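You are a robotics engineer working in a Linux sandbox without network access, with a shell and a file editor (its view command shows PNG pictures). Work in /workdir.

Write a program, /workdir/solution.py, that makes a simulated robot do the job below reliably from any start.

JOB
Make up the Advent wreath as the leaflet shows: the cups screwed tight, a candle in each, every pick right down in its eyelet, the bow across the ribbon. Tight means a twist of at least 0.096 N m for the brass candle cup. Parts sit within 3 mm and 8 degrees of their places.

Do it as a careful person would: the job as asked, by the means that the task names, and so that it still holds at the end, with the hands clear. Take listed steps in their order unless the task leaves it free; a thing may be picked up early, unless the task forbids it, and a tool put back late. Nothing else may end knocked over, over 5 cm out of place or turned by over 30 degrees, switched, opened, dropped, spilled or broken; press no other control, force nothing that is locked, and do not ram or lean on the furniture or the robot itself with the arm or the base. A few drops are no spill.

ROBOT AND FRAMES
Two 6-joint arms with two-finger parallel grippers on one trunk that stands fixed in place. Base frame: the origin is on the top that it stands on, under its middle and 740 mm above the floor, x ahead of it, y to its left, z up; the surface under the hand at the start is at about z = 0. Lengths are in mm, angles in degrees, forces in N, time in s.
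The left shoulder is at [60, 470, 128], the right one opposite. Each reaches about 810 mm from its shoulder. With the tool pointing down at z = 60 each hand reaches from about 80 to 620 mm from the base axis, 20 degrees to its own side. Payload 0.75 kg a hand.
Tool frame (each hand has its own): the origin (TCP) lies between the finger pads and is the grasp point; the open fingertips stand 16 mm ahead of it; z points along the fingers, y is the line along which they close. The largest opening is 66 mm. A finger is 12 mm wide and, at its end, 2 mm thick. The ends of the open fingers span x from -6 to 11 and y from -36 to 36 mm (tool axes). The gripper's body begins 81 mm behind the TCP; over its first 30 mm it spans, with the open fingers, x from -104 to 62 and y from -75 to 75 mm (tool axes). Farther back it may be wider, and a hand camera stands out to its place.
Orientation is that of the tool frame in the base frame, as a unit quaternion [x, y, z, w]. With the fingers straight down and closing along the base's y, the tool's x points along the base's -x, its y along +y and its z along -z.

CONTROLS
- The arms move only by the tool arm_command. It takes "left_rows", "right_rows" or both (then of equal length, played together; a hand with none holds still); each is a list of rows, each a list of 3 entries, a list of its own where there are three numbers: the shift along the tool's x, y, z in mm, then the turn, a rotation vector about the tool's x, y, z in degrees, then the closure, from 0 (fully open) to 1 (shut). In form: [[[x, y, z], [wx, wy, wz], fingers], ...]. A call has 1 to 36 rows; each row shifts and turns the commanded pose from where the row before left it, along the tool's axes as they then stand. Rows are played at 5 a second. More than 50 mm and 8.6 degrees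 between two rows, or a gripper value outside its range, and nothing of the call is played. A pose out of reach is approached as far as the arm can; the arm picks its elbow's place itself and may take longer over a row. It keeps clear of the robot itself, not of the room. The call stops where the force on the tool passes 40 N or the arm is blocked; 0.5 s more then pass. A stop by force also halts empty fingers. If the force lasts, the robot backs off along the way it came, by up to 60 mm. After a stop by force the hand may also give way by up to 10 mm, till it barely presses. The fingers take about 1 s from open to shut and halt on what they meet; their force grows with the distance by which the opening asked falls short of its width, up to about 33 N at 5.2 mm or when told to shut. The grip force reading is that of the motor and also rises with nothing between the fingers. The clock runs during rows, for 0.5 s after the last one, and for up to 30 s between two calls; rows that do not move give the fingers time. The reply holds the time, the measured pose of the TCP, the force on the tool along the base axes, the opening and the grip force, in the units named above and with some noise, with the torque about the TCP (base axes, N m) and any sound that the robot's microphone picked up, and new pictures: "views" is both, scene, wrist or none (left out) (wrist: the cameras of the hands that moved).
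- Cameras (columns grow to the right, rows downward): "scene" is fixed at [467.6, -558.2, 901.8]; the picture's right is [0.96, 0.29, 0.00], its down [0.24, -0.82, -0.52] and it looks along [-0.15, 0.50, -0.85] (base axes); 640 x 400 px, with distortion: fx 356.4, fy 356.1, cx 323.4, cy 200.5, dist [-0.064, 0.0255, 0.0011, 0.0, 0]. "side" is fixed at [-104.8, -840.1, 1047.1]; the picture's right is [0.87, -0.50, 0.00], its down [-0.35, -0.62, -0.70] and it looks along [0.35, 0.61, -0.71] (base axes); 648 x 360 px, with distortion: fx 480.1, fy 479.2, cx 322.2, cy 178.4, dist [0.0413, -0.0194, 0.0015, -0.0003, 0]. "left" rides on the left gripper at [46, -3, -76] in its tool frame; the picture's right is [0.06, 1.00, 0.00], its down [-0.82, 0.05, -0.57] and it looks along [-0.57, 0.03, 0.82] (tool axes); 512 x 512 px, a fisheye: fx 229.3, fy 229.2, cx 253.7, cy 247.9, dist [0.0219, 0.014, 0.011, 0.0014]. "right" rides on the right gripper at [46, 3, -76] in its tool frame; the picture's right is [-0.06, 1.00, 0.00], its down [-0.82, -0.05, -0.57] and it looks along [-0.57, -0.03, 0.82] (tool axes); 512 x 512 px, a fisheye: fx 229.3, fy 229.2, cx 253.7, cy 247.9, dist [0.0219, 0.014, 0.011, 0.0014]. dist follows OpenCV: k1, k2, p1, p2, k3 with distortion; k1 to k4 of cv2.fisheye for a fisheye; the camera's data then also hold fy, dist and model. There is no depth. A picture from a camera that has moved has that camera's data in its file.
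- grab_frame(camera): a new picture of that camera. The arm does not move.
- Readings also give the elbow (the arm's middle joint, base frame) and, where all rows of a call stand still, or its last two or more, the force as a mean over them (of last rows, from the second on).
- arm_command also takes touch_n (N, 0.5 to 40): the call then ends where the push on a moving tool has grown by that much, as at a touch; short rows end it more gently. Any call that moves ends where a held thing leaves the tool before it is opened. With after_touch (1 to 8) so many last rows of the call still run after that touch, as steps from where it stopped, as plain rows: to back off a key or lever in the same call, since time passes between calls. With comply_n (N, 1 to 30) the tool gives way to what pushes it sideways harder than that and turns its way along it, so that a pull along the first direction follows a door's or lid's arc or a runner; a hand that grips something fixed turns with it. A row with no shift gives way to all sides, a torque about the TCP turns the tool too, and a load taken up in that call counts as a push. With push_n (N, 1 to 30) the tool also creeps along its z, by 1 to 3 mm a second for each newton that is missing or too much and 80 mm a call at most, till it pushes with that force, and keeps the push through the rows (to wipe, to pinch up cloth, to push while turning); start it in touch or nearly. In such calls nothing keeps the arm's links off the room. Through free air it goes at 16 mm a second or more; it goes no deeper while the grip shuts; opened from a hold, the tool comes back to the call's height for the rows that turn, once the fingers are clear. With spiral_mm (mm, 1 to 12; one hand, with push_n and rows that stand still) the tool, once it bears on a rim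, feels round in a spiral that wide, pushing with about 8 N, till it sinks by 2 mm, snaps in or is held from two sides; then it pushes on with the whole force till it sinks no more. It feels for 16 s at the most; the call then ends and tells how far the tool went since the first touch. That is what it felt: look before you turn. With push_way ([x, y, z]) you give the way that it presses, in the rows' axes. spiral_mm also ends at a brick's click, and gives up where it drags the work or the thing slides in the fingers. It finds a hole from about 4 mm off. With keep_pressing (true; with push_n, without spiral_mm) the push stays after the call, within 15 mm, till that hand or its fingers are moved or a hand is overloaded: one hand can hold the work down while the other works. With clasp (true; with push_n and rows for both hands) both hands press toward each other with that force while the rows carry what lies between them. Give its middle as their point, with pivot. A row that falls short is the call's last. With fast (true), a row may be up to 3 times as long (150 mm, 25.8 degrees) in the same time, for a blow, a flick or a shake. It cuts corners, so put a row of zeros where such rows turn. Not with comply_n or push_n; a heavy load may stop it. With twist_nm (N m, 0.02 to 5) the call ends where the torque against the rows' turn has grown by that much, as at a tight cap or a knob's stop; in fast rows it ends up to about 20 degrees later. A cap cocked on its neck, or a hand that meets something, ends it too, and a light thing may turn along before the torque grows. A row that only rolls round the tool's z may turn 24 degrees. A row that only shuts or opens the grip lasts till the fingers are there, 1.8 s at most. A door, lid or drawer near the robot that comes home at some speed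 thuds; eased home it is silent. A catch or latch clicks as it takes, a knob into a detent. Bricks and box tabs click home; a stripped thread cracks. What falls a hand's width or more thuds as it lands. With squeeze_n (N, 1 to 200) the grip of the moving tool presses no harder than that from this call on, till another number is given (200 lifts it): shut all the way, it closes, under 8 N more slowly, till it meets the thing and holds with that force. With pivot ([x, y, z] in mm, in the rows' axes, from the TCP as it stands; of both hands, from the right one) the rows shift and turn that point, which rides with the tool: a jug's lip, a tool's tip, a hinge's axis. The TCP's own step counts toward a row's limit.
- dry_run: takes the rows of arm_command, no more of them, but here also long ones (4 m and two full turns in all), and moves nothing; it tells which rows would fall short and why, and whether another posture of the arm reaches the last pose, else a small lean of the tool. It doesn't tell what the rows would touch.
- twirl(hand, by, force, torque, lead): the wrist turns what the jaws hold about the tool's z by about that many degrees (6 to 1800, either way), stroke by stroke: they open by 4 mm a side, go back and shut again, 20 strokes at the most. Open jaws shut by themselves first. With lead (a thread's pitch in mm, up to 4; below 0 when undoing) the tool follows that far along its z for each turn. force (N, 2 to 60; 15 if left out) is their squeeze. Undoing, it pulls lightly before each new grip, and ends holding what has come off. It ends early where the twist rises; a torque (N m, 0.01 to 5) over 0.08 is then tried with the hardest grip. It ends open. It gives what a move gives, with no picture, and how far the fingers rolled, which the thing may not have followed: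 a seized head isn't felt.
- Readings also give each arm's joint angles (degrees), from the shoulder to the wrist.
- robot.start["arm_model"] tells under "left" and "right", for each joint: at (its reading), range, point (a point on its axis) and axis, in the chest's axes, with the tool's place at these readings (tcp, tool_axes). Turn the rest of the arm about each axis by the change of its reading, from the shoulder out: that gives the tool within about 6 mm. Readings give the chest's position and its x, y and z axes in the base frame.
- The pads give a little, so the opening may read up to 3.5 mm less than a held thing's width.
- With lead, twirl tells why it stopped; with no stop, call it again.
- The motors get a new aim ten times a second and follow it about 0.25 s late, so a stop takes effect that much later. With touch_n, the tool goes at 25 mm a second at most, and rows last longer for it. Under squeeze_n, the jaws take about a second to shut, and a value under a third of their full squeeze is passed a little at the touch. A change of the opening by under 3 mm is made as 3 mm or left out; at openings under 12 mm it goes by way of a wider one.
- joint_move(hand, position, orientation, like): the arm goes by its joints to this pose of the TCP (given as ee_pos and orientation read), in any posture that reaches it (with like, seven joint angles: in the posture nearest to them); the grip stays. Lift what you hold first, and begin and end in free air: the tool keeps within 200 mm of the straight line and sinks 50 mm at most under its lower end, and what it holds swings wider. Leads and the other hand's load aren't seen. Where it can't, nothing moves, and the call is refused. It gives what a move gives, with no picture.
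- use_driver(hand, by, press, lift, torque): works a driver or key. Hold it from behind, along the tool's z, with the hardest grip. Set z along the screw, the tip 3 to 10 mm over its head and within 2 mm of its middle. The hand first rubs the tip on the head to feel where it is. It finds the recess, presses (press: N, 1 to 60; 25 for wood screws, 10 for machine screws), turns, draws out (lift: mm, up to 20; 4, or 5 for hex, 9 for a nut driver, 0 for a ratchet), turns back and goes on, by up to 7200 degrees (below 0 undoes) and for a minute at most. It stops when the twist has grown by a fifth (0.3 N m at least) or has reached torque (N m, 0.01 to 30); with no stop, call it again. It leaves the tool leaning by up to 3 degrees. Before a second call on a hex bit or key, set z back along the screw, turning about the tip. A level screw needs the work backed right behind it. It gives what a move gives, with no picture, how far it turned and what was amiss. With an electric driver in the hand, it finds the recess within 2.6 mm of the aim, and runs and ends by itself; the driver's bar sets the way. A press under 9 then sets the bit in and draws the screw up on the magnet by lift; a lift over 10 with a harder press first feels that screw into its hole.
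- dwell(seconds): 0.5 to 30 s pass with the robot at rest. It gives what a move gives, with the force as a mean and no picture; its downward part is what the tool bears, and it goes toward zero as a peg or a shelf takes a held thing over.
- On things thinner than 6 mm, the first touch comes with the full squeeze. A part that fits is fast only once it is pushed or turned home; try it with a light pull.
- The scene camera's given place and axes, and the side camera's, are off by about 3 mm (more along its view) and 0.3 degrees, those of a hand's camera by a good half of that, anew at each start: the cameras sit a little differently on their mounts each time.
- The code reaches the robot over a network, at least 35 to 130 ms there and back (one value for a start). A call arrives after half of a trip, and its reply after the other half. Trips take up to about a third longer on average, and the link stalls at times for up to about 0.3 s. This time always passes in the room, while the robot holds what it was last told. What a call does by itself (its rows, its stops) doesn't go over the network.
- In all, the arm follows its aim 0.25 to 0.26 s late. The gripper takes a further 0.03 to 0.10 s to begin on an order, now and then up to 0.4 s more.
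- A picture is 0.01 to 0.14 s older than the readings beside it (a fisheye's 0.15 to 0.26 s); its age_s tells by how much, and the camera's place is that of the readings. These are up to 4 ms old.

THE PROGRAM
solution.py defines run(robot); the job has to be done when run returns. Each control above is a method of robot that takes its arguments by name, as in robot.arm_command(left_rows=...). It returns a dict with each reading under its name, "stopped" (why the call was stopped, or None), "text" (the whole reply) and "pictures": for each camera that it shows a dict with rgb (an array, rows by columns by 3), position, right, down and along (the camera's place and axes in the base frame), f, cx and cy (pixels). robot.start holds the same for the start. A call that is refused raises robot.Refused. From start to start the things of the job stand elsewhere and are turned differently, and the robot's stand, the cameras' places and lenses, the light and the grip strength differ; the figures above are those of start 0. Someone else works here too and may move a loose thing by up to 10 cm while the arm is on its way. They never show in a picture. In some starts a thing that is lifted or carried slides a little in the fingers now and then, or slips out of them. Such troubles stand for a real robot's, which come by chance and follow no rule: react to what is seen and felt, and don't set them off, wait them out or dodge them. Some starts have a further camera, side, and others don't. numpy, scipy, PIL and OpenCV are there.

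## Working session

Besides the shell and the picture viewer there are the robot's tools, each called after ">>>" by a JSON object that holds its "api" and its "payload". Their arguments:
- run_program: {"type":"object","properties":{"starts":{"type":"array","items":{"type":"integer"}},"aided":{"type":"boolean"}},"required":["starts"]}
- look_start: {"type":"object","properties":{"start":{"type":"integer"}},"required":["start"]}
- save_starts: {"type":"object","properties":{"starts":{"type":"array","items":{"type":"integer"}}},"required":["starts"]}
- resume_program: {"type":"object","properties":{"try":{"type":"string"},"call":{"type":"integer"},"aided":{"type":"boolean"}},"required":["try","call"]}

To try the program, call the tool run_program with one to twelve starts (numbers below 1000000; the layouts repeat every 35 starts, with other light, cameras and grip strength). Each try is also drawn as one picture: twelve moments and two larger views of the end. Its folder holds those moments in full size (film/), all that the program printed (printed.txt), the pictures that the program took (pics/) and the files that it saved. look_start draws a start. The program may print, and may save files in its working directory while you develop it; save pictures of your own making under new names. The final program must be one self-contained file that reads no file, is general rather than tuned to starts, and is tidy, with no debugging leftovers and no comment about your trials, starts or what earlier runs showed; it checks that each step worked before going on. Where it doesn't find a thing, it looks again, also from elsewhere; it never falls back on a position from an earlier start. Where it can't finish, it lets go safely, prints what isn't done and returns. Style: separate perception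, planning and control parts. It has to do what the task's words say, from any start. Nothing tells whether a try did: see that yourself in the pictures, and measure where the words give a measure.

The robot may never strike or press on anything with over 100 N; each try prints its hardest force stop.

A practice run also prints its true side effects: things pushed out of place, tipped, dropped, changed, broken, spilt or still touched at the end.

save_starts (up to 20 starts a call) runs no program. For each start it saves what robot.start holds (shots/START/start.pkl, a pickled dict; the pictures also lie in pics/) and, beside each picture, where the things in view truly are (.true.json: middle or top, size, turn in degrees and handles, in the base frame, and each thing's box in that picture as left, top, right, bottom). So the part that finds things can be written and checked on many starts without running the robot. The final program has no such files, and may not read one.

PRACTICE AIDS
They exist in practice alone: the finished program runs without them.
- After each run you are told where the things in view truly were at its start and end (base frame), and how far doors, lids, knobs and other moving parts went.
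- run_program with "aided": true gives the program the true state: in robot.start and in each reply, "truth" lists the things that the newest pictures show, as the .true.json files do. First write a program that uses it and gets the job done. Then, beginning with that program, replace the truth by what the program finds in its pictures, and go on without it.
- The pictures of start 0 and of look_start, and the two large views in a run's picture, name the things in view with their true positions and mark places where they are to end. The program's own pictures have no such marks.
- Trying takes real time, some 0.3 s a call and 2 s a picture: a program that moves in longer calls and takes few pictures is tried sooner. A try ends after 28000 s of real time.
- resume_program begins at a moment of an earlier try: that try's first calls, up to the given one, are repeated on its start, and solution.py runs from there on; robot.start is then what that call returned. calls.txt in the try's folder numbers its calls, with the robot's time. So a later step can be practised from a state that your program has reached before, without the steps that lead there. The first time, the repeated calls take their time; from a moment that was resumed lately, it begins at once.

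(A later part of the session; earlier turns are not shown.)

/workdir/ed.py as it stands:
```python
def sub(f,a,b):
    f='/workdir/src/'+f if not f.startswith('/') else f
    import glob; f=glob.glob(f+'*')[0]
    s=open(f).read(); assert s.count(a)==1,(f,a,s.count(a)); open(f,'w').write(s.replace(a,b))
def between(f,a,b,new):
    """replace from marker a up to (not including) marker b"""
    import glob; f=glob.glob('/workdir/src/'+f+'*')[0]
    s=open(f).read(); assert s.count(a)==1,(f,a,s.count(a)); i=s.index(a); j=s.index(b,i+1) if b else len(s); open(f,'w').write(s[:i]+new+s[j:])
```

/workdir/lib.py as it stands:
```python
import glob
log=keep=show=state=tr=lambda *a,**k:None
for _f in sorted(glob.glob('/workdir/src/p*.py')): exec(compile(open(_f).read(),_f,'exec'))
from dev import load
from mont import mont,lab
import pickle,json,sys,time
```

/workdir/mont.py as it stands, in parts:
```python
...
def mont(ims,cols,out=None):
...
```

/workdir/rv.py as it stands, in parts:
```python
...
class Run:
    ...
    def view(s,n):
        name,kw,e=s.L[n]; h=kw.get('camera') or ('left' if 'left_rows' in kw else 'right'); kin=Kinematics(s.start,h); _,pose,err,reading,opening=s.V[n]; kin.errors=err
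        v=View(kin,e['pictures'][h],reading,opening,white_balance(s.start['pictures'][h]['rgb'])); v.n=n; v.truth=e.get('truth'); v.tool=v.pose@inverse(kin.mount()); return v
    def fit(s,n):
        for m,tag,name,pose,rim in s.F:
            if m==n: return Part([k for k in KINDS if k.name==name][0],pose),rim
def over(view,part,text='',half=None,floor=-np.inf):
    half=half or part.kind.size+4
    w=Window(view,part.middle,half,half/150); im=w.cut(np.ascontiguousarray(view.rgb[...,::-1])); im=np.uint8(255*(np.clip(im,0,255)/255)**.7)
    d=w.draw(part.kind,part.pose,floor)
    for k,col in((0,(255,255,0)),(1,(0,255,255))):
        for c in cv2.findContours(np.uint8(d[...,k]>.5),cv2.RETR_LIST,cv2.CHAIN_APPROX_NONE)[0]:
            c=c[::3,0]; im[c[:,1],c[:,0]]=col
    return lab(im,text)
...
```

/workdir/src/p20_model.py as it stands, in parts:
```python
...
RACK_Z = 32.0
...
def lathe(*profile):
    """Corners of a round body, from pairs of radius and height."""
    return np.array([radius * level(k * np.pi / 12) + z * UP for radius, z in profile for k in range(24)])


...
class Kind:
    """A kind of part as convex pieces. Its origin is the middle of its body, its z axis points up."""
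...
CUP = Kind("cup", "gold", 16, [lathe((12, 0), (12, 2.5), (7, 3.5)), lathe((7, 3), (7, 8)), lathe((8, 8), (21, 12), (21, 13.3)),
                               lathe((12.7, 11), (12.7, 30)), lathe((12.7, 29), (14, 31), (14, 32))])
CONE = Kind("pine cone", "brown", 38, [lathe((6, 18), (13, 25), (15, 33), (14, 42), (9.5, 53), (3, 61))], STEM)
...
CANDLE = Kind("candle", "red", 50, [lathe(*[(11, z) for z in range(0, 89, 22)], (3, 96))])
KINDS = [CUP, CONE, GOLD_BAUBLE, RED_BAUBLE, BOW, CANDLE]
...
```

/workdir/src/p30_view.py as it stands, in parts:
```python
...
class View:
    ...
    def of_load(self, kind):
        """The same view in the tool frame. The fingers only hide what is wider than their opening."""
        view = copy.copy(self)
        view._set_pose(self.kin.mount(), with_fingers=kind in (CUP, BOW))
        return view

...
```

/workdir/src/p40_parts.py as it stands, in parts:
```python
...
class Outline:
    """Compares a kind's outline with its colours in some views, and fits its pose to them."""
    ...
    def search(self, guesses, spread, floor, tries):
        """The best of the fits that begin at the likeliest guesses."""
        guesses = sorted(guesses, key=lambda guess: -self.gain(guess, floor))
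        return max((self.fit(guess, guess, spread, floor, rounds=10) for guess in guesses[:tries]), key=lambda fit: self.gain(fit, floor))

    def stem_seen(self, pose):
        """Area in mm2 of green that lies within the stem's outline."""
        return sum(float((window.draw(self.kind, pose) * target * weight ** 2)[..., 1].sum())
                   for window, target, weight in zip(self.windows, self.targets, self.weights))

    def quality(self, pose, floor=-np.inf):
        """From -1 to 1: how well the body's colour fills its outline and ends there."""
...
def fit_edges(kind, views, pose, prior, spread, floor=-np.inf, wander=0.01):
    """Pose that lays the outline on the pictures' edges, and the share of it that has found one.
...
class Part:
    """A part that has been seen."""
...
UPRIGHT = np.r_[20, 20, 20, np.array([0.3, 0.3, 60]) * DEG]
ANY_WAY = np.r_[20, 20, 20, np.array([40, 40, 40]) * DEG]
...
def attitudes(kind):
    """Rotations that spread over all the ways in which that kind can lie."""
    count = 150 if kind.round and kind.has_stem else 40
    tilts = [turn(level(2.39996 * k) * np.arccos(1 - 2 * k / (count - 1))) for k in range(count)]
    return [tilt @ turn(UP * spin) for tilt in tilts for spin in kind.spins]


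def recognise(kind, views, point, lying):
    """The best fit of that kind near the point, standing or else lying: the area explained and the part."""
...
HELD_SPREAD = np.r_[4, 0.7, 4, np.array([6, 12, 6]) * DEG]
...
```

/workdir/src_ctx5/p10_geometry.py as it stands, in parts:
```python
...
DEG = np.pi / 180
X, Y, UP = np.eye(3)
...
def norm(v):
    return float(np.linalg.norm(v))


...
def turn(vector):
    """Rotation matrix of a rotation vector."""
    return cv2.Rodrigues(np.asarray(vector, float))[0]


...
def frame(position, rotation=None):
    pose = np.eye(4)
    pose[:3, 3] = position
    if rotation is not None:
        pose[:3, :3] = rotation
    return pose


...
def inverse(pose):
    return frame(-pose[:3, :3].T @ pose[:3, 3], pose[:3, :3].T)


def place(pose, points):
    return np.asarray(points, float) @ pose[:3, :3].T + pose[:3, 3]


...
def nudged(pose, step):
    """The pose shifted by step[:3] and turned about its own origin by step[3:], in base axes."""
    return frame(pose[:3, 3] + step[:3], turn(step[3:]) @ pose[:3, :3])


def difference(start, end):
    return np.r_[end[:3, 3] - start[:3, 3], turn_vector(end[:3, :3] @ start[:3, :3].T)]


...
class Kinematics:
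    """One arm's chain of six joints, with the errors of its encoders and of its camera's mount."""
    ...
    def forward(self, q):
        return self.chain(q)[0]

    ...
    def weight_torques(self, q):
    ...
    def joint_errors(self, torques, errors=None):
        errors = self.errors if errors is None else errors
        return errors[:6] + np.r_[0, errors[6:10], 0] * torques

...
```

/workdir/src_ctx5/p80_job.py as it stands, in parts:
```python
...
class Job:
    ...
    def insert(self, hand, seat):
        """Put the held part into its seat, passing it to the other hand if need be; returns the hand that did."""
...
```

View /workdir/v/a.png

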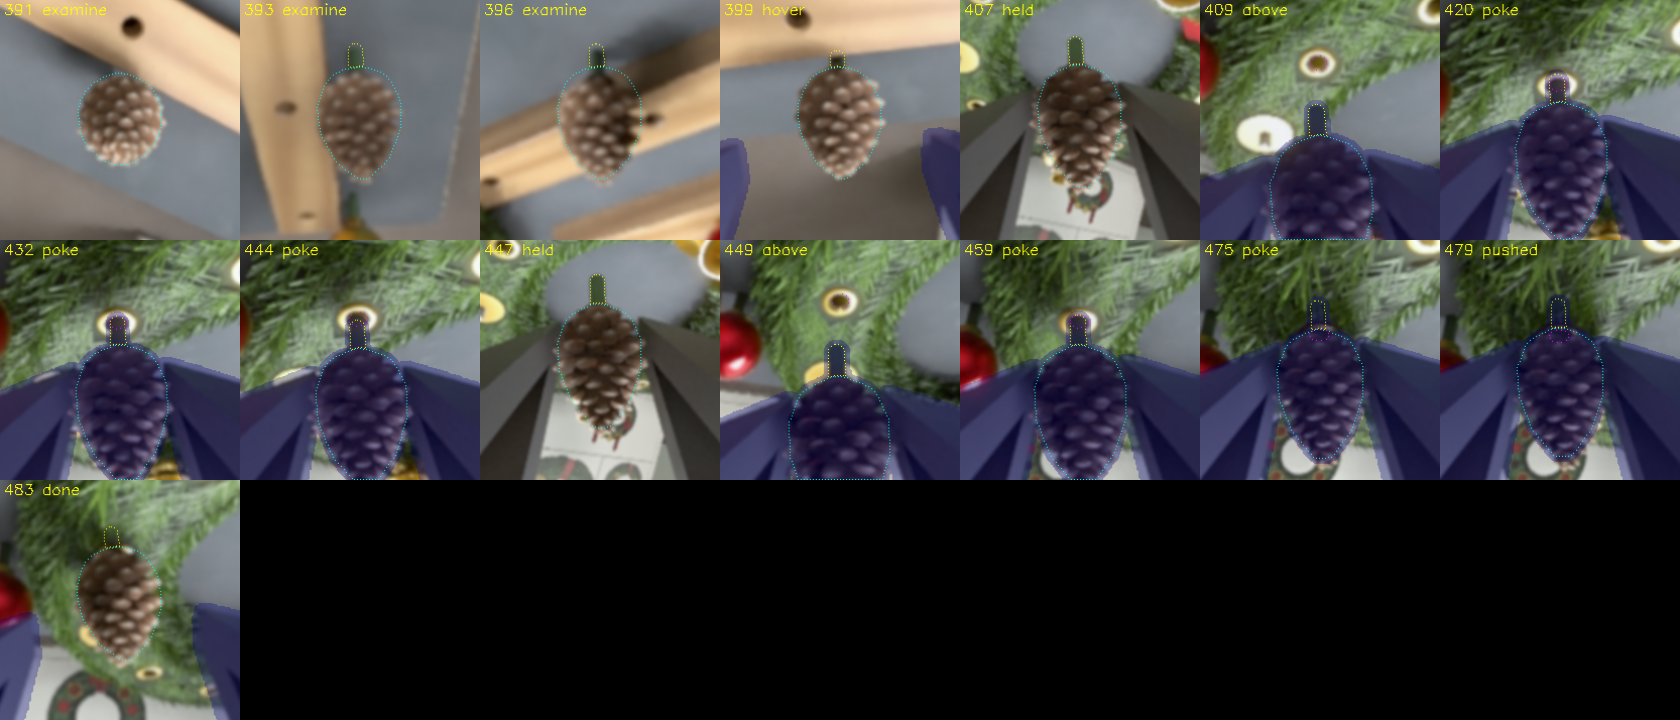

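```bash
cd /workdir && grep -h -A2 "poke" runs/01[567]*/dev.txt | grep -E "poke|TRUE" | grep -v "poke [a-z]" | sed -E 's/\[\(\[.*//; s/ +/ /g; s/yaw -?[0-9.]+//; s/\.0,/,/g' | cut -c1-90 | paste - - | head -50
```

```text
82 167 poke (0, 0) before [0.1 1.4 6.2] after [-0.2 0. -5.7] [-0.1 -0.4 1.3]	122 232 poke (0, 0) before [-0.7 0.3 6.1] after [-0.7 1.7 -7. ] [1.2 0.7 0.9]
162 297 poke (0, 0) before [-0.1 -0.1 5.9] after [ 0.1 -1.8 -6.2] [-0.4 0.1 -0.1]	30 64 poke (0, 0) before [ 0.8 -0. 7.2] after [ 0.9 -0.3 -9.6] IN [1.7 0.8 1.2] 28.4
31 64 TRUE gold bauble pick [382, 48, 59.0]  tilt 2 [33, 85.0] 	37 74 poke (1, 0) before [2.2 1.2 8.4] after [ 4.7 1.4 -0.8] [-0.9 -1.5 6.5] 28.4
43 82 poke (-1, 0) before [-0.3 0.4 9.7] after [ 4.3 0.1 -0.1] [ 0.4 -0.1 7.1] 28.4	49 90 poke (2, 0) before [1.2 1.4 3.6] after [ 5.8 1.7 -0.6] [0.4 1. 6. ] 28.4
55 98 poke (-2, 0) before [-2.7 -0.3 7.1] after [ 2.2 -0.6 -1.3] [1.2 2.1 6.6] 28.4	61 107 poke (3, 0) before [4.8 1.3 7.5] after [ 7.7 0.8 -3. ] [1. 1.1 5.9] 28.4
67 116 poke (-3, 0) before [-5. 1.5 6.6] after [-2.2 1.6 -4.9] IN [0.3 0.8 4.8] 28.4	73 124 poke (0, 1) before [0.2 1.7 6.6] after [ 1.1 3.9 -4.9] IN [0.7 0.8 3.6] 28.4
79 133 poke (0, -1) before [ 0.8 -0.1 6.8] after [ 0.5 0.2 -6.1] IN [ 0.4 -1. 4.6] 28.4	83 140 poke (0, 2) before [-0. 1.6 6.9] after [ 0.5 1.2 -5.5] IN [-0.4 0.7 1.6] 28.4
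89 148 poke (0, -2) before [ 0.3 -0.7 8.6] after [-0.9 1.9 -7.8] IN [1.2 0. 2.9] 28.4	95 157 poke (0, 3) before [-0.3 4.8 7.3] after [-1. 5.1 -7.7] IN [ 1. -0.4 3.8] 28.4
101 166 poke (0, -3) before [ 2. -2.2 7.9] after [ -1.8 -0.9 -11.7] IN [-0.4 -2.9 2. ] 28.	107 175 poke (np.float64(-0.375), np.float64(0.0)) before [-1.3 0.6 4.8] after [-1.2 0.5 -
145 248 poke (0, 0) before [-0.3 1.1 8. ] after [ 0.6 1.8 -2.3] [-0.5 0.9 4.2] 27.4	146 249 TRUE pine cone pick [445, -19, 75.0]  tilt 2 [44, 106.0] 
152 258 poke (1, 0) before [ 1.1 -0.6 6.6] after [ 2.9 -0.1 -3.9] [1.6 1.1 3. ] 27.4	158 266 poke (-1, 0) before [0.1 1.2 8. ] after [-0.4 2.3 -2.5] [-1.9 -3. 6.6] 27.4
164 275 poke (2, 0) before [1.5 0.6 6.8] after [ 3.3 1.1 -2.4] [1.3 0.1 4.4] 27.4	170 284 poke (-2, 0) before [-1.3 0.3 8.9] after [ 0.7 -0.4 -2.5] [0. 0.2 5.6] 27.4
176 293 poke (3, 0) before [3.9 0.1 9. ] after [ 5.9 0.1 -5.3] IN [1.7 0.4 5.1] 25.7	182 302 poke (-3, 0) before [-2.5 0.1 6.5] after [-1.1 0.9 -4.2] [0.4 0.6 0.9] 25.7
188 310 poke (0, 1) before [-0.5 1.2 6.5] after [ 0.7 2. -6. ] IN [-1. -0.4 4.2] 25.7	194 319 poke (0, -1) before [-0.4 -1. 5.4] after [-0.2 -0.6 -5.8] IN [-0.2 -0.9 3.1] 25.7
200 327 poke (0, 2) before [-1. 2.7 6.3] after [-1.2 3.5 -5.8] IN [-0.4 -1. 4.3] 25.7	206 336 poke (0, -2) before [ 2.7 -1.7 9.2] after [ 5.6 -0.9 -6.8] IN [0.8 1.2 6.6] 25.4
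212 345 poke (0, 3) before [0.8 4.8 7.8] after [ 0.1 5.5 -6.9] IN [ 0.2 -0.3 1.1] 25.4	218 354 poke (0, -3) before [-0.9 -2.6 6.9] after [-1.5 -2.8 -6.9] IN [-0.6 -0.2 1.9] 25.4
222 360 poke (np.float64(0.42857142857142855), np.float64(0.0)) before [-0. 0.7 6.9] after	260 442 poke (0, 0) before [-0.6 -0.6 6.8] after [ 0.8 -1.1 -2.7] [0.8 1. 4.1] 27.1
261 443 TRUE brass candle cup [427, -110, 64.0]  tilt 3 [47, 81.0] 	267 451 poke (1, 0) before [1.1 0.1 9.2] after [ 3.2 -0.8 -0.9] [-0.8 3.4 3.6] 27.1
271 458 poke (-1, 0) before [-0.9 -0. 7.2] after [ 0.9 -0.1 -0.7] [ 1.2 -0.6 2.7] 27.1	275 464 poke (2, 0) before [ 2.2 -0. 7.4] after [ 3.2 -0.2 -3.7] [0.1 1.1 5.5] 27.1
281 472 poke (-2, 0) before [-1.5 -0.5 6.3] after [-0.4 -0.3 -1.1] [0. 0.8 3.7] 27.1	287 480 poke (3, 0) before [1.9 0.5 3.2] after [ 1.1 -0.4 -3.6] [ 0.1 -0.4 7.8] 27.1
293 489 poke (-3, 0) before [-3.3 -0.8 7.4] after [-1.4 -0.9 -1.2] [-0.4 0.9 3.9] 27.1	299 497 poke (0, 1) before [-1. 1.1 2.9] after [3.5 1.6 0.5] [ 0.1 -0.4 2.4] 27.1
305 505 poke (0, -1) before [-1.8 -1.2 3.7] after [-1.9 -1.4 -3.8] [-1.6 1.1 1.7] 27.1	311 513 poke (0, 2) before [-1.5 2.4 4.5] after [ 1. 1.7 -0.2] [ 0.7 -2.5 6.3] 27.1
317 521 poke (0, -2) before [ 0.7 -2. 10.7] after [ 2.7 -1.9 0.3] [-2. 1.7 4. ] 27.1	323 530 poke (0, 3) before [0.2 2.2 8.7] after [ 2.6 0.3 -1.5] [-0.7 1.5 7.1] 27.1
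327 536 poke (0, -3) before [-0.2 -3.1 6.8] after [ 1.7 -2.5 -1.6] [0. 2.9 4.2] 27.1	31 62 poke (0, 0) before [0.3 0.3 7. ] after [ 1. -0.3 -6.7] IN [1.7 1. 1.4] 28.3
32 63 TRUE gold bauble pick [439, -39, 64.0]  tilt 0 [38, 89.0] 	38 71 poke (1, 0) before [-0.1 -0.6 6.5] after [ 1.1 0.2 -2.8] [0.1 0.5 1.8] 28.3
42 77 poke (-1, 0) before [-1. -0.3 6.8] after [ 0.8 -0.1 -3.4] [0.9 0.5 4. ] 28.3	48 85 poke (2, 0) before [3.6 0.3 7.5] after [ 7.1 0.9 -0.6] [0.6 0.4 6.6] 28.3
54 93 poke (-2, 0) before [-1.7 -1.3 6.4] after [ 0.6 -0.3 -3.3] [1. 0.6 3.1] 28.3	60 100 poke (3, 0) before [2.5 0.7 6.8] after [ 3.9 0.8 -2.7] [-1.6 -2.8 5.7] 28.3
66 108 poke (-3, 0) before [-3.8 -0.5 5.7] after [-0.9 0.8 -1.1] [ 0.8 -0.3 4.7] 28.3	72 116 poke (0, 1) before [0.5 3.2 9.6] after [ 2.3 4.1 -1.4] [ 0.2 -0.2 6.2] 28.3
78 124 poke (0, -1) before [-0.2 -2.4 6.5] after [ 1.9 -2.5 -1.9] [-1.2 -0.8 4.3] 28.3	84 132 poke (0, 2) before [0.1 1.8 7.2] after [ 2. 1.5 -2.1] [ 0.3 -1. 4.9] 28.2
89 139 poke (0, -2) before [-0.2 -1.8 7.4] after [ 0.5 -0.6 -2.5] [ 0.2 -0.4 5.1] 28.2	95 147 poke (0, 3) before [0.8 3.8 7.9] after [ 2.4 3.6 -3.3] [0.1 0.5 4.9] 28.2
101 155 poke (0, -3) before [-0. -3. 8.] after [ 1.4 -2.1 -3.8] [ 0. -0.1 4.3] 28.2	107 164 poke (np.float64(0.0), np.float64(0.0)) before [-0.6 0.7 9.2] after [ 1.1 0.6 -5. 
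145 235 poke (0, 0) before [0.3 1. 6.6] after [ 1.5 1. -4.3] [-0.5 -0.1 5.5] 27.6	146 236 TRUE pine cone pick [368, -110, 75.0]  tilt 2 [43, 106.0] 
152 244 poke (1, 0) before [0.5 1. 6.8] after [ 2.7 1.9 -4.2] [-0.4 -0.8 4.6] 27.6	158 252 poke (-1, 0) before [-0. 0.1 7.8] after [ 1.8 1.1 -4.1] [-1. -0.2 5.4] 27.6
162 258 poke (2, 0) before [ 1.6 -0.3 7.2] after [ 3.5 0.8 -4.1] [-0.7 0. 3.6] 27.6	168 267 poke (-2, 0) before [-2.2 0.6 8.2] after [-0.8 0.7 -4.2] [-0.1 -0.8 5.7] 27.6
174 275 poke (3, 0) before [2.7 0.7 8.3] after [ 5.1 0.1 -5.4] IN [ 1. -0.1 3. ] 27.6	180 283 poke (-3, 0) before [-3. -0.3 7.1] after [-0.8 -0.3 -4.3] [-0.4 -0.8 4.6] 27.6
186 291 poke (0, 1) before [0.3 0.3 7.7] after [ 2.4 0.6 -4. ] [-0.5 -0.5 5.9] 27.6	191 299 poke (0, -1) before [-0. -0.5 6.6] after [ 1.3 0.9 -4.2] [-0.6 -0.8 5.9] 27.6
197 307 poke (0, 2) before [1.9 3. 8.2] after [ 3.1 4.6 -4.3] [-0.2 -0.5 5. ] 27.6	203 315 poke (0, -2) before [ 0.5 -2.9 6.9] after [ 2.5 -1.5 -4.2] [-0.4 -1.1 6.1] 27.6
209 324 poke (0, 3) before [-0.1 3.9 7.2] after [ 1.4 5. -4.2] [0.1 0. 4.1] 27.6	213 330 poke (0, -3) before [ 0.3 -3. 7.1] after [ 1.4 -2.1 -4.3] [-0.3 -0.5 5. ] 27.6
219 338 poke (np.float64(3.0), np.float64(0.0)) before [3.2 0.2 7. ] after [ 5.1 1.2 -4.4]	258 410 poke (0, 0) before [0.4 0.8 6.7] after [ 2.9 2.3 -0.9] [0.5 0.5 7.3] 27.3
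259 410 TRUE brass candle cup [280, -83, 68.0]  tilt 0 [51, 84.0] 	265 418 poke (1, 0) before [1.8 1.2 7.5] after [ 4.2 2.6 -0.9] [ 0.5 -0.1 9.2] 27.3
271 426 poke (-1, 0) before [-0.9 0.1 6.8] after [ 2.2 1.7 -0.7] [-0.4 1. 7. ] 27.3	277 434 poke (2, 0) before [2.6 1.1 8. ] after [ 5.3 2.2 -1. ] [-0.7 2.2 5. ] 27.3
283 442 poke (-2, 0) before [-2.5 1.2 8.2] after [ 1.1 1.8 -0.7] [-1.4 0. 8.7] 27.3	288 448 poke (3, 0) before [2.9 0.1 7.3] after [ 5. -0.2 -2.8] [-0.6 -0.5 2.9] 27.3
293 456 poke (-3, 0) before [-2.7 0.4 6.9] after [-0.2 1.5 -0.9] [-0.4 1.6 4.6] 27.3	299 463 poke (0, 1) before [0.6 3.2 8.5] after [ 5. 4. -1.] [ 0.4 -0.9 9.7] 27.3
304 470 poke (0, -1) before [ 0.2 -1.4 7.1] after [ 3. -1. -0.7] [-0.8 0.2 7.2] 27.3	310 478 poke (0, 2) before [0. 3.4 7.7] after [ 3.3 5.2 -0.9] [-0.1 0.9 6.6] 27.3
316 486 poke (0, -2) before [0.2 0.5 7.2] after [ 3.2 1.7 -0.9] [-0.8 0.7 5.6] 27.3	322 494 poke (0, 3) before [0.4 4.3 8.6] after [ 3.1 5.9 -0.9] [-0.8 0.4 8.2] 27.3
328 501 poke (0, -3) before [-0.2 -3.2 7.3] after [ 2.6 -1. -0.9] [0.4 0.4 6.4] 27.3	85 198 poke (0, 0) before [1. 2. 7.8] after [ 5.2 1.3 -1. ] [-0.3 -0.3 8. ] 27.0
86 199 TRUE red bauble pick [328, -70, 69.0]  tilt 5 [42, 96.0] 	92 208 poke (1, 0) before [0.9 1.7 7.6] after [ 3.5 0.9 -3.2] [ 0.5 -1.6 7.1] 27.0
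97 215 poke (-1, 0) before [-1.3 -0.3 7.2] after [ 1.5 -0.4 -1.9] [ 1.2 -0.6 7.7] 26.8	102 222 poke (2, 0) before [1.5 0.4 7.4] after [ 4.8 0. -3.6] [1.4 1.1 3.2] 26.8
108 231 poke (-2, 0) before [-2.1 -0. 7.4] after [ 0.7 -1.3 -2.5] [-0.4 -0.6 6.8] 26.8	114 240 poke (3, 0) before [ 3.4 -0.6 8.3] after [ 5.5 -1. -3.4] [-1.3 -0.7 5.9] 26.8
120 248 poke (-3, 0) before [-2.8 0.3 8. ] after [-2.5 -0.2 -3.7] [-1. -0.6 6. ] 26.7	124 255 poke (0, 1) before [0.3 0.5 7.4] after [ 0.3 0.4 -4. ] [-0.4 -1.6 4.3] 26.7
```

```bash
cd /workdir && python - <<'E'
from rv import *
R=Run('020_start12')
for h in ('left','right'):
    fs=sorted(glob.glob(f'runs/020_start12/pics/*_{h}.png'),key=lambda f:int(f.split('/')[-1].split('_')[0])); ps=[e['pictures'][h]['rgb'] for _,_,e in R.L.values() if h in (e.get('pictures') or {})]
    print(len(fs),len(ps),all((cv2.imread(f)[...,::-1]==p).all() for f,p in zip(fs,ps)))
E
ls runs/016_start4/pics | wc -l; du -sh runs; df -h /workdir | tail -1; cat sim.py | head -70
```

```text
38 38 True
57 57 True
0
743M	runs
/dev/vda        252G  3.1G   79G   4% /
# offline check of planning with ideal motion and perception: sim.py starts [lying]
import lib
from lib import *
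import traceback
np.set_printoptions(precision=0,suppress=True,linewidth=200)
NM={'bra':CUP,'pin':CONE,'gol':GOLD_BAUBLE,'red':RED_BAUBLE,'sti':BOW,'adv':CANDLE}
HALF={CUP:16,CONE:31,GOLD_BAUBLE:25.5,RED_BAUBLE:25.5,BOW:18,CANDLE:50}
REST={CUP:(54,108,180,0),CONE:(88,68),GOLD_BAUBLE:(70,),RED_BAUBLE:(70,),BOW:(34,54,90,180),CANDLE:(90,)}
Hand.DEAD_BAND=Hand.DEAD_BAND*1e-3; Hand.DEAD_BAND_PER_LOAD=Hand.DEAD_BAND*0; Hand.STIFFNESS=Hand.STIFFNESS*1e6
S=dict(t=0,turn=0,notes=[],flips=0)
def setq(h,a): h.aim=h.reading=np.array(a); h.torques=h.kin.weight_torques(h.reading)
def command(h,aims,**o):
    rows=h._rows(aims); S['t']+=.6+.2*len(rows); a=h.pose; setq(h,rows[-1][0])
    if h.closure==1 and not h.held: S['turn']+=norm(difference(a,h.pose)[3:]); h.twist=.3 if S['turn']>19 else .05
    if h.closure<1: h.opening=66*(1-h.closure)
Hand.command=command; Hand._learn=lambda *a:0
def jm(h,a): S['flips']+=norm(a-h.aim)>.1; S['t']+=3; setq(h,a)
Hand._joint_move=jm
Hand.look=lambda h:(command(h,[h.aim]),h.robot.start['pictures'][h.name])[1]
def close(job,h,g,k): h.closure=1; h.opening=g.width-1; S['t']+=2
Job.close=close
lib.measure=lambda k,v,g,*a:Part(k,g); lib.measure_held=lambda v,h:h
def examine(c,p): assert len(c.look_round(p.middle))==3; return p
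Cell.examine=examine; Cell.sight_seat=lambda c,v,k,s:c.rim(k,s); Cell.sight_cup=lambda c,v,s,r:Part(CUP,shifted(c.seated(CUP,s).pose,r*UP))
Cell.survey=lambda c:0; Cell.locate_ring=lambda c,h:0
def feel(job,h,tool,n): h.touch_down(tool,h.held.tip,SEAT_DEPTH[h.held.kind]-3); S['turn']=0; S['t']+=10; return True
Job.feel_in=feel
def log(*a):
    if a[0] in('grasp','screw','handover to','TROUBLE'):
        t=' '.join('%.0f'%x if isinstance(x,float) else str(x) for x in a)
        if VERB or a[0] in('handover to','TROUBLE') or a[0]=='screw' and a[5]<90 or a[0]=='grasp' and float(a[2][5:])>9: S['notes'].append(S['step']+' '+t)
lib.log=log; lib.print=lambda *a:0
class R: pass
def world(s,lying,seed=0):
    rng=np.random.default_rng(s+100*seed); r=R(); r.start=pickle.load(open(f'shots/{s}/start.pkl','rb')); job=Job(r); c=job.cell; A={}
    for f in glob.glob(f'/workdir/shots/{s}/pics/*.true.json'):
        for t in json.load(open(f))['things']: A[(t['name'],tuple(t['centre']))]=t
    t=[t for t in A.values() if t['name']=='fir ring'][0]; c.ring=np.r_[t['centre'][:2],(t['yaw']-90)*DEG]; c.room=Room(c.ring,[h.kin.shoulder for h in c.hands]); laid=set()
    for t in sorted(A.values(),key=lambda t:t['foot_top_z'][0]):
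        if t['name']=='fir ring': continue
        k=NM[t['name'][:3]]; p=np.array(t['centre']); tilt=t['tilt']; yaw=t['yaw']*DEG; near=np.hypot(c.room.x-p[0],c.room.y-p[1]); g=0 if t['foot_top_z'][0]<6 else 12
        if k is CANDLE or k is not CUP and t['foot_top_z'][0]>13: c.room.ground[near<30]=32; g=t['foot_top_z'][0]
        elif g==0: c.room.ground[near<70]=0
        if lying and k not in laid:
            laid.add(k); tilt=rng.choice(REST[k]); yaw=rng.uniform(0,7); g=12
            for _ in range(999):
                p=np.r_[rng.uniform(170,470),rng.uniform(0,330)*np.sign(p[1]),30]
                if min(norm((p-o['centre'])[:2])-(110 if o['name']=='fir ring' else 0) for o in A.values())>65+30*(k is CANDLE) and all(norm(p-o.middle)>90 for o in c.loose): break
        if tilt>9: yaw=rng.uniform(0,7)
        Rm=turn(UP*yaw)@turn((X if abs(tilt-34)>3 else Y)*tilt*DEG); pose=frame(p+Rm[:,2]*(-k.tip[2]-HALF[k]),Rm); pose[2,3]+=g-place(pose,k.corners)[:,2].min(); c.loose.append(Part(k,pose))
    for h in c.hands: setq(h,h.rest_posture)
    return job
VERB=0
_route=Planner.route
def route(p,goal):
    try: return _route(p,goal)
    except Trouble:
        f=[x.name for x in traceback.extract_stack()[-4:-1]]
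        S['notes'].append(f"{f} {p.hand.q/DEG} {p.hand.pose[:3,3]} {[round(p.clearance(q)) for q in [p.hand.q]+p._raised(p.hand.q)]} -> {goal/DEG} {p.kin.forward(goal)[:3,3]} {[round(p.clearance(q)) for q in [goal]+p._raised(goal)]}"); raise
Planner.route=route
if __name__=='__main__':
    VERB='v' in sys.argv
    for s in eval(sys.argv[1]):
        S.update(t=0,notes=[],flips=0); t0=time.time(); job=world(s,'lying' in sys.argv); ok='ok'
        for k,seat in job.to_do:
            S['step']=k.name[:4]+str(seat)
            try: job.do_step(k,seat)
            except Trouble as e:
                ok='FAIL'
                for h in job.cell.hands: h.held=None; h.grip(66); setq(h,h.rest_posture)ls: cannot access 'runs/016_start4/pics': No such file or directory
```

```bash
cd /workdir && ls -la runs/016_start4 | head; cat > /tmp/e.py <<'E'
import sys; sys.path.insert(0,'/workdir')
from ed import *
# --- perception
between('p40','''    def search(self''','''    def stem_seen''','''    def search(self, guesses, spread, floor, tries):
        """The fits that begin at the likeliest guesses, the best first."""
        guesses = sorted(guesses, key=lambda guess: -self.gain(guess, floor))
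        return sorted((self.fit(guess, guess, spread, floor, rounds=10) for guess in guesses[:tries]), key=lambda fit: -self.gain(fit, floor))

''')
between('p40','''def recognise(''','''def coloured_spots''','''def recognise(kind, views, point, lying):
    """Fits of that kind near the point, standing or else lying: pairs of the area explained and the part."""
    floor, spread, tries = (-np.inf, ANY_WAY, 5) if lying else (RACK_Z if kind is CANDLE else -np.inf, UPRIGHT, 2)
    rotations = attitudes(kind) if lying else [turn(UP * spin) for spin in kind.spins]
    lengthwise = 0.5 * kind.size * (UP if kind.round else X)
    for shares in ((-1, 0, 1), (0,)):
        outline = Outline(kind, views, point, 2.0, slack=8 * len(shares))
        guesses = [frame(point + share * rotation @ lengthwise, rotation) for rotation in rotations for share in shares]
        fits = outline.search(guesses, spread, floor, tries)
        point = fits[0][:3, 3]
        for pose in fits:
            if -7 < place(pose, kind.corners)[:, 2].min() < (25 if floor > 0 else 70):
                yield outline.gain(pose, floor) / len(views), Part(kind, pose, outline.quality(pose, floor))


''')
between('p40','''HELD_SPREAD =''',None,'''HELD_SPREAD = np.r_[4, 0.7, 4, np.array([6, 12, 6]) * DEG]


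def measure_held(view, held):
    """The part between the fingers, in the tool frame, and whether its tip is seen."""
    views, kind = [view.of_load(held.kind)], held.kind
    outline = Outline(kind, views, held.middle, 1.0, 12)
    guesses = [nudged(held.pose, np.r_[0, 0, 0, Y * angle * DEG]) for angle in (0, -12, 12, -28, 28)]
    fits = [outline.fit(guess, held.pose, HELD_SPREAD) for guess in guesses]
    pose, prior = max(fits, key=lambda fit: outline.gain(fit) - 3 * norm(difference(fit, held.pose) / HELD_SPREAD) ** 2), held.pose
    other = outline.search([frame(pose[:3, 3], attitude) for attitude in attitudes(kind)], 2 * HELD_SPREAD, -np.inf, 3)[0]
    if outline.gain(other) > 1.03 * outline.gain(pose) + 20:
        pose = prior = other
    pose, _ = fit_edges(kind, views, pose, prior, HELD_SPREAD)
    # One view tells little of distance and lean, so a part that has hardly moved is taken to be where it was.
    if norm(difference(pose, held.pose) / HELD_SPREAD) < 2.2:
        pose, _ = fit_edges(kind, views, pose, held.pose, HELD_SPREAD * (0.15, 1, 0.15, 1, 0.1, 1))
    return Part(kind, pose, outline.quality(pose)), not kind.has_stem or outline.stem_seen(pose) > 20


def identify(views, point, colour):
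    """The likeliest part of that colour near the point, or None."""
    best = (0.0, None)
    for kind, lying in itertools.product([kind for kind in KINDS if kind.colour == colour], (False, True)):
        for gain, part in recognise(kind, views, point, lying):
            if part.quality > 0.45:
                best = max(best, (gain * (0.97 if lying else 1) - 15 * lying, part), key=lambda option: option[0])
    return best[1]

''')
E
python /tmp/e.py; cat > th.py <<'E'
# in-hand regression: th.py runs
from rv import *
ims=[]
for run in sys.argv[1:]:
    R=Run(run); prev=None
    for n,tag,name,pose,rim in R.F:
        kind=[k for k in KINDS if k.name==name][0]
        if tag=='hover': prev=(n,pose)
        if tag=='held' and prev:
            v=R.view(n); h='left' if v.kin.shoulder[1]>0 else 'right'
            m=[m for m in range(prev[0],n) if 'squeeze_n' in R.L[m][1]][0]-1; q=np.radians(R.L[m][2][h+'_joint angles'])[Kinematics.JOINTS]
            p=inverse(v.kin.forward(q+v.kin.joint_errors(v.kin.weight_torques(q))))@prev[1]; p[1,3]=0; prev=None
            t=time.time(); f,seen=measure_held(v,Part(kind,p)); o=Outline(kind,[v.of_load(kind)],f.middle,1.,12)
            T=[t for t in v.truth if name in t['name'] and ('cup' in t['name'])==(kind is CUP)]; T=min(T,key=lambda t:norm(t['centre']-v.tool[:3,3]))
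            print(run,n,name,difference(p,f.pose)/np.r_[1,1,1,DEG,DEG,DEG],'q%.2f'%f.quality,'stem %.0f'%o.stem_seen(f.pose),'tilt %.1f true %d'%(Part(kind,v.tool@f.pose).tilt/DEG,T['tilt']),'%.1fs'%(time.time()-t))
            ims.append(cv2.resize(over(v.of_load(kind),f,str(n)),(240,240)))
mont(ims[:28],min(7,len(ims)),'v/a.png')
E
python th.py 020_start12 020_start1 020_start7 016_start1 016_start3 016_start7
```

```text
total 1652
drwxr-xr-x  3 agent agent    4096 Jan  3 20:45 .
drwxr-xr-x 46 agent agent    4096 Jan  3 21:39 ..
-rw-r--r--  1 agent agent    8403 Jan  1  1970 calls.txt
-rw-r--r--  1 agent agent    8045 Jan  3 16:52 dev.txt
-rw-r--r--  1 agent agent 1490043 Jan  1  1970 film.png
drwxr-xr-x  2 agent agent    4096 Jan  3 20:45 fit
-rw-r--r--  1 agent agent   17485 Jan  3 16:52 fits.pkl
-rw-r--r--  1 agent agent       0 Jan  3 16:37 printed.txt
-rw-r--r--  1 agent agent   82993 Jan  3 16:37 solution.py
020_start12 78 cup [-0.   0.7 -1.1  2.8  0.7 -2.4] q0.92 stem 0 tilt 3.4 true 1 0.1s
020_start12 259 cup [ 0.3  0.2 -0.2 -0.4  0.4 -0.5] q0.87 stem 0 tilt 1.9 true 2 0.1s
020_start12 407 pine cone [-0.1  0.6 -0.1  2.7  1.5  2.2] q0.73 stem 31 tilt 1.8 true 1 0.1s
020_start12 503 red bauble [   0.6   -0.1   -1.7   -1.6   21.3 -162.2] q0.80 stem 72 tilt 118.6 true 119 0.1s
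020_start1 78 cup [ 1.1  0.7 -1.8  1.7 -1.1 -5.4] q0.92 stem 0 tilt 4.4 true 1 0.1s
020_start7 79 cup [ 0.   0.2  0.1 -0.1  1.6  2. ] q0.89 stem 0 tilt 1.9 true 1 0.1s
016_start1 22 gold bauble [-0.8  0.3 -0.5  2.1 -1.  -1.4] q0.76 stem 30 tilt 2.7 true 2 0.1s
016_start1 137 pine cone [-1.4  0.2 -1.2 -0.   1.3 -0.6] q0.65 stem 32 tilt 1.2 true 2 0.1s
016_start1 254 cup [-0.1  0.4 -0.3 -1.2  0.  -0.2] q0.93 stem 0 tilt 2.0 true 2 0.1s
016_start3 23 gold bauble [-0.6  0.2 -0.  -1.7 -0.3  3.3] q0.78 stem 32 tilt 2.7 true 3 0.2s
016_start3 137 pine cone [-0.   0.1  0.6  0.4  1.4 -1.3] q0.69 stem 30 tilt 2.2 true 2 0.2s
016_start3 250 cup [-0.3 -0.3  1.9 -0.5  1.8  3.7] q0.92 stem 0 tilt 2.3 true 2 0.1s
016_start7 76 red bauble [-0.1  0.2 -1.7 -0.4  0.8 -1. ] q0.83 stem 30 tilt 0.5 true 1 0.2s
016_start7 187 bow [ 0.6  0.3  0.8  0.7 -4.   0.1] q0.91 stem 0 tilt 4.3 true 2 0.2s
```

```bash
cd /workdir && sed -i 's/ims.append(cv2.resize(over(v.of_load(kind),f,str(n)),(240,240)))/ims.append(over(v.of_load(kind),f,str(n))) if kind.name[:3] in os.environ.get("K","cup") else 0/; s/^ims=\[\]/import os; ims=[]/; s/min(7,len(ims))/min(5,len(ims))/' th.py && python th.py 020_start12 020_start1 020_start7 016_start1 > /dev/null
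```

```text
(no output)
```

View /workdir/v/a.png

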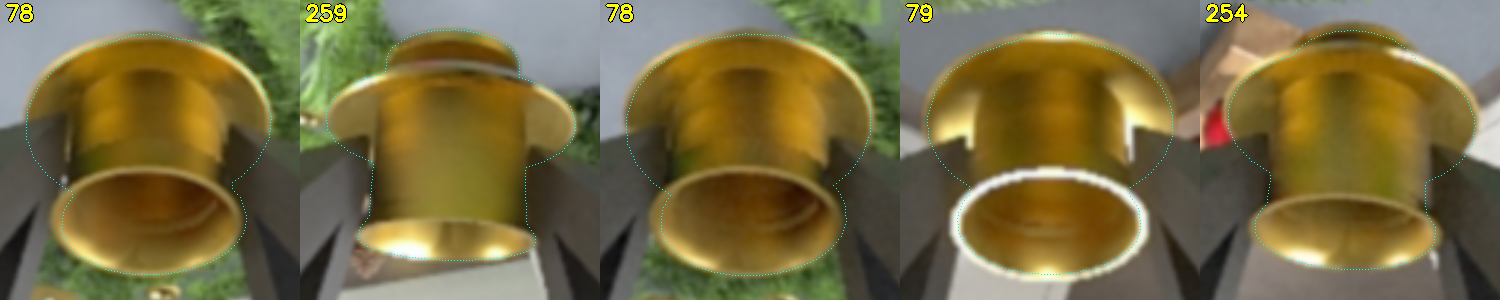

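```bash
cd /workdir && cat > t35.py <<'E'
from rv import *
np.set_printoptions(precision=2)
D=[]
for run in '020_start12 020_start1 020_start7 016_start1 016_start3'.split():
    R=Run(run)
    for n,tag,name,pose,rim in R.F:
        if tag=='held' and name=='cup': D.append((R.view(n).of_load(CONE),pose))
def cup(p): return Kind("cup","gold",16,[lathe((p[5],0),(p[5],2.5),(7,3.5)),lathe((7,3),(7,8)),lathe((8,8),(p[0],p[1]-p[6]),(p[0],p[1])),lathe((p[4],11),(p[4],30)),lathe((12.7,29),(p[2],p[3]-1),(p[2],p[3]))])
def score(p):
    k=cup(p); r=[fit_edges(k,[v],pose,pose,HELD_SPREAD) for v,pose in D]; return np.mean([x[1] for x in r]),r
p=np.array([21,13.3,14,32,12.7,12,1.3]); best,r=score(p); print(len(D),best)
for st in (.6,.3):
    for j in (2,1,4,5,6,0,2):
        for s in (st,-st):
            while True:
                q=p.copy(); q[j]+=s; sc,r2=score(q)
                if sc>best+.001: best,p,r=sc,q,r2; D=[(v,x[0]) for (v,_),x in zip(D,r)]
                else: break
    print(p,best)
for x in r: print(x[0][:3,3],x[0][:3,2],round(x[1],2))
E
python t35.py
```

```text
6 0.45394973739346106
[21.  13.3 13.4 32.  12.7 12.6  1.9] 0.47975146390454443
[21.  13.3 13.4 32.  12.7 12.6  1.9] 0.47975146390454443
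[ 3.16  0.65 14.26] [-0.44  0.05 -0.9 ] 0.49
[ 6.95  0.15 14.44] [-0.72  0.   -0.69] 0.49
[ 5.36  0.71 13.66] [-0.45  0.05 -0.89] 0.5
[ 4.04  0.11 17.05] [-0.45 -0.01 -0.89] 0.56
[ 7.71  0.43 12.43] [-0.62  0.04 -0.78] 0.43
[ 4.88 -0.18 19.67] [-0.43  0.03 -0.9 ] 0.41
```

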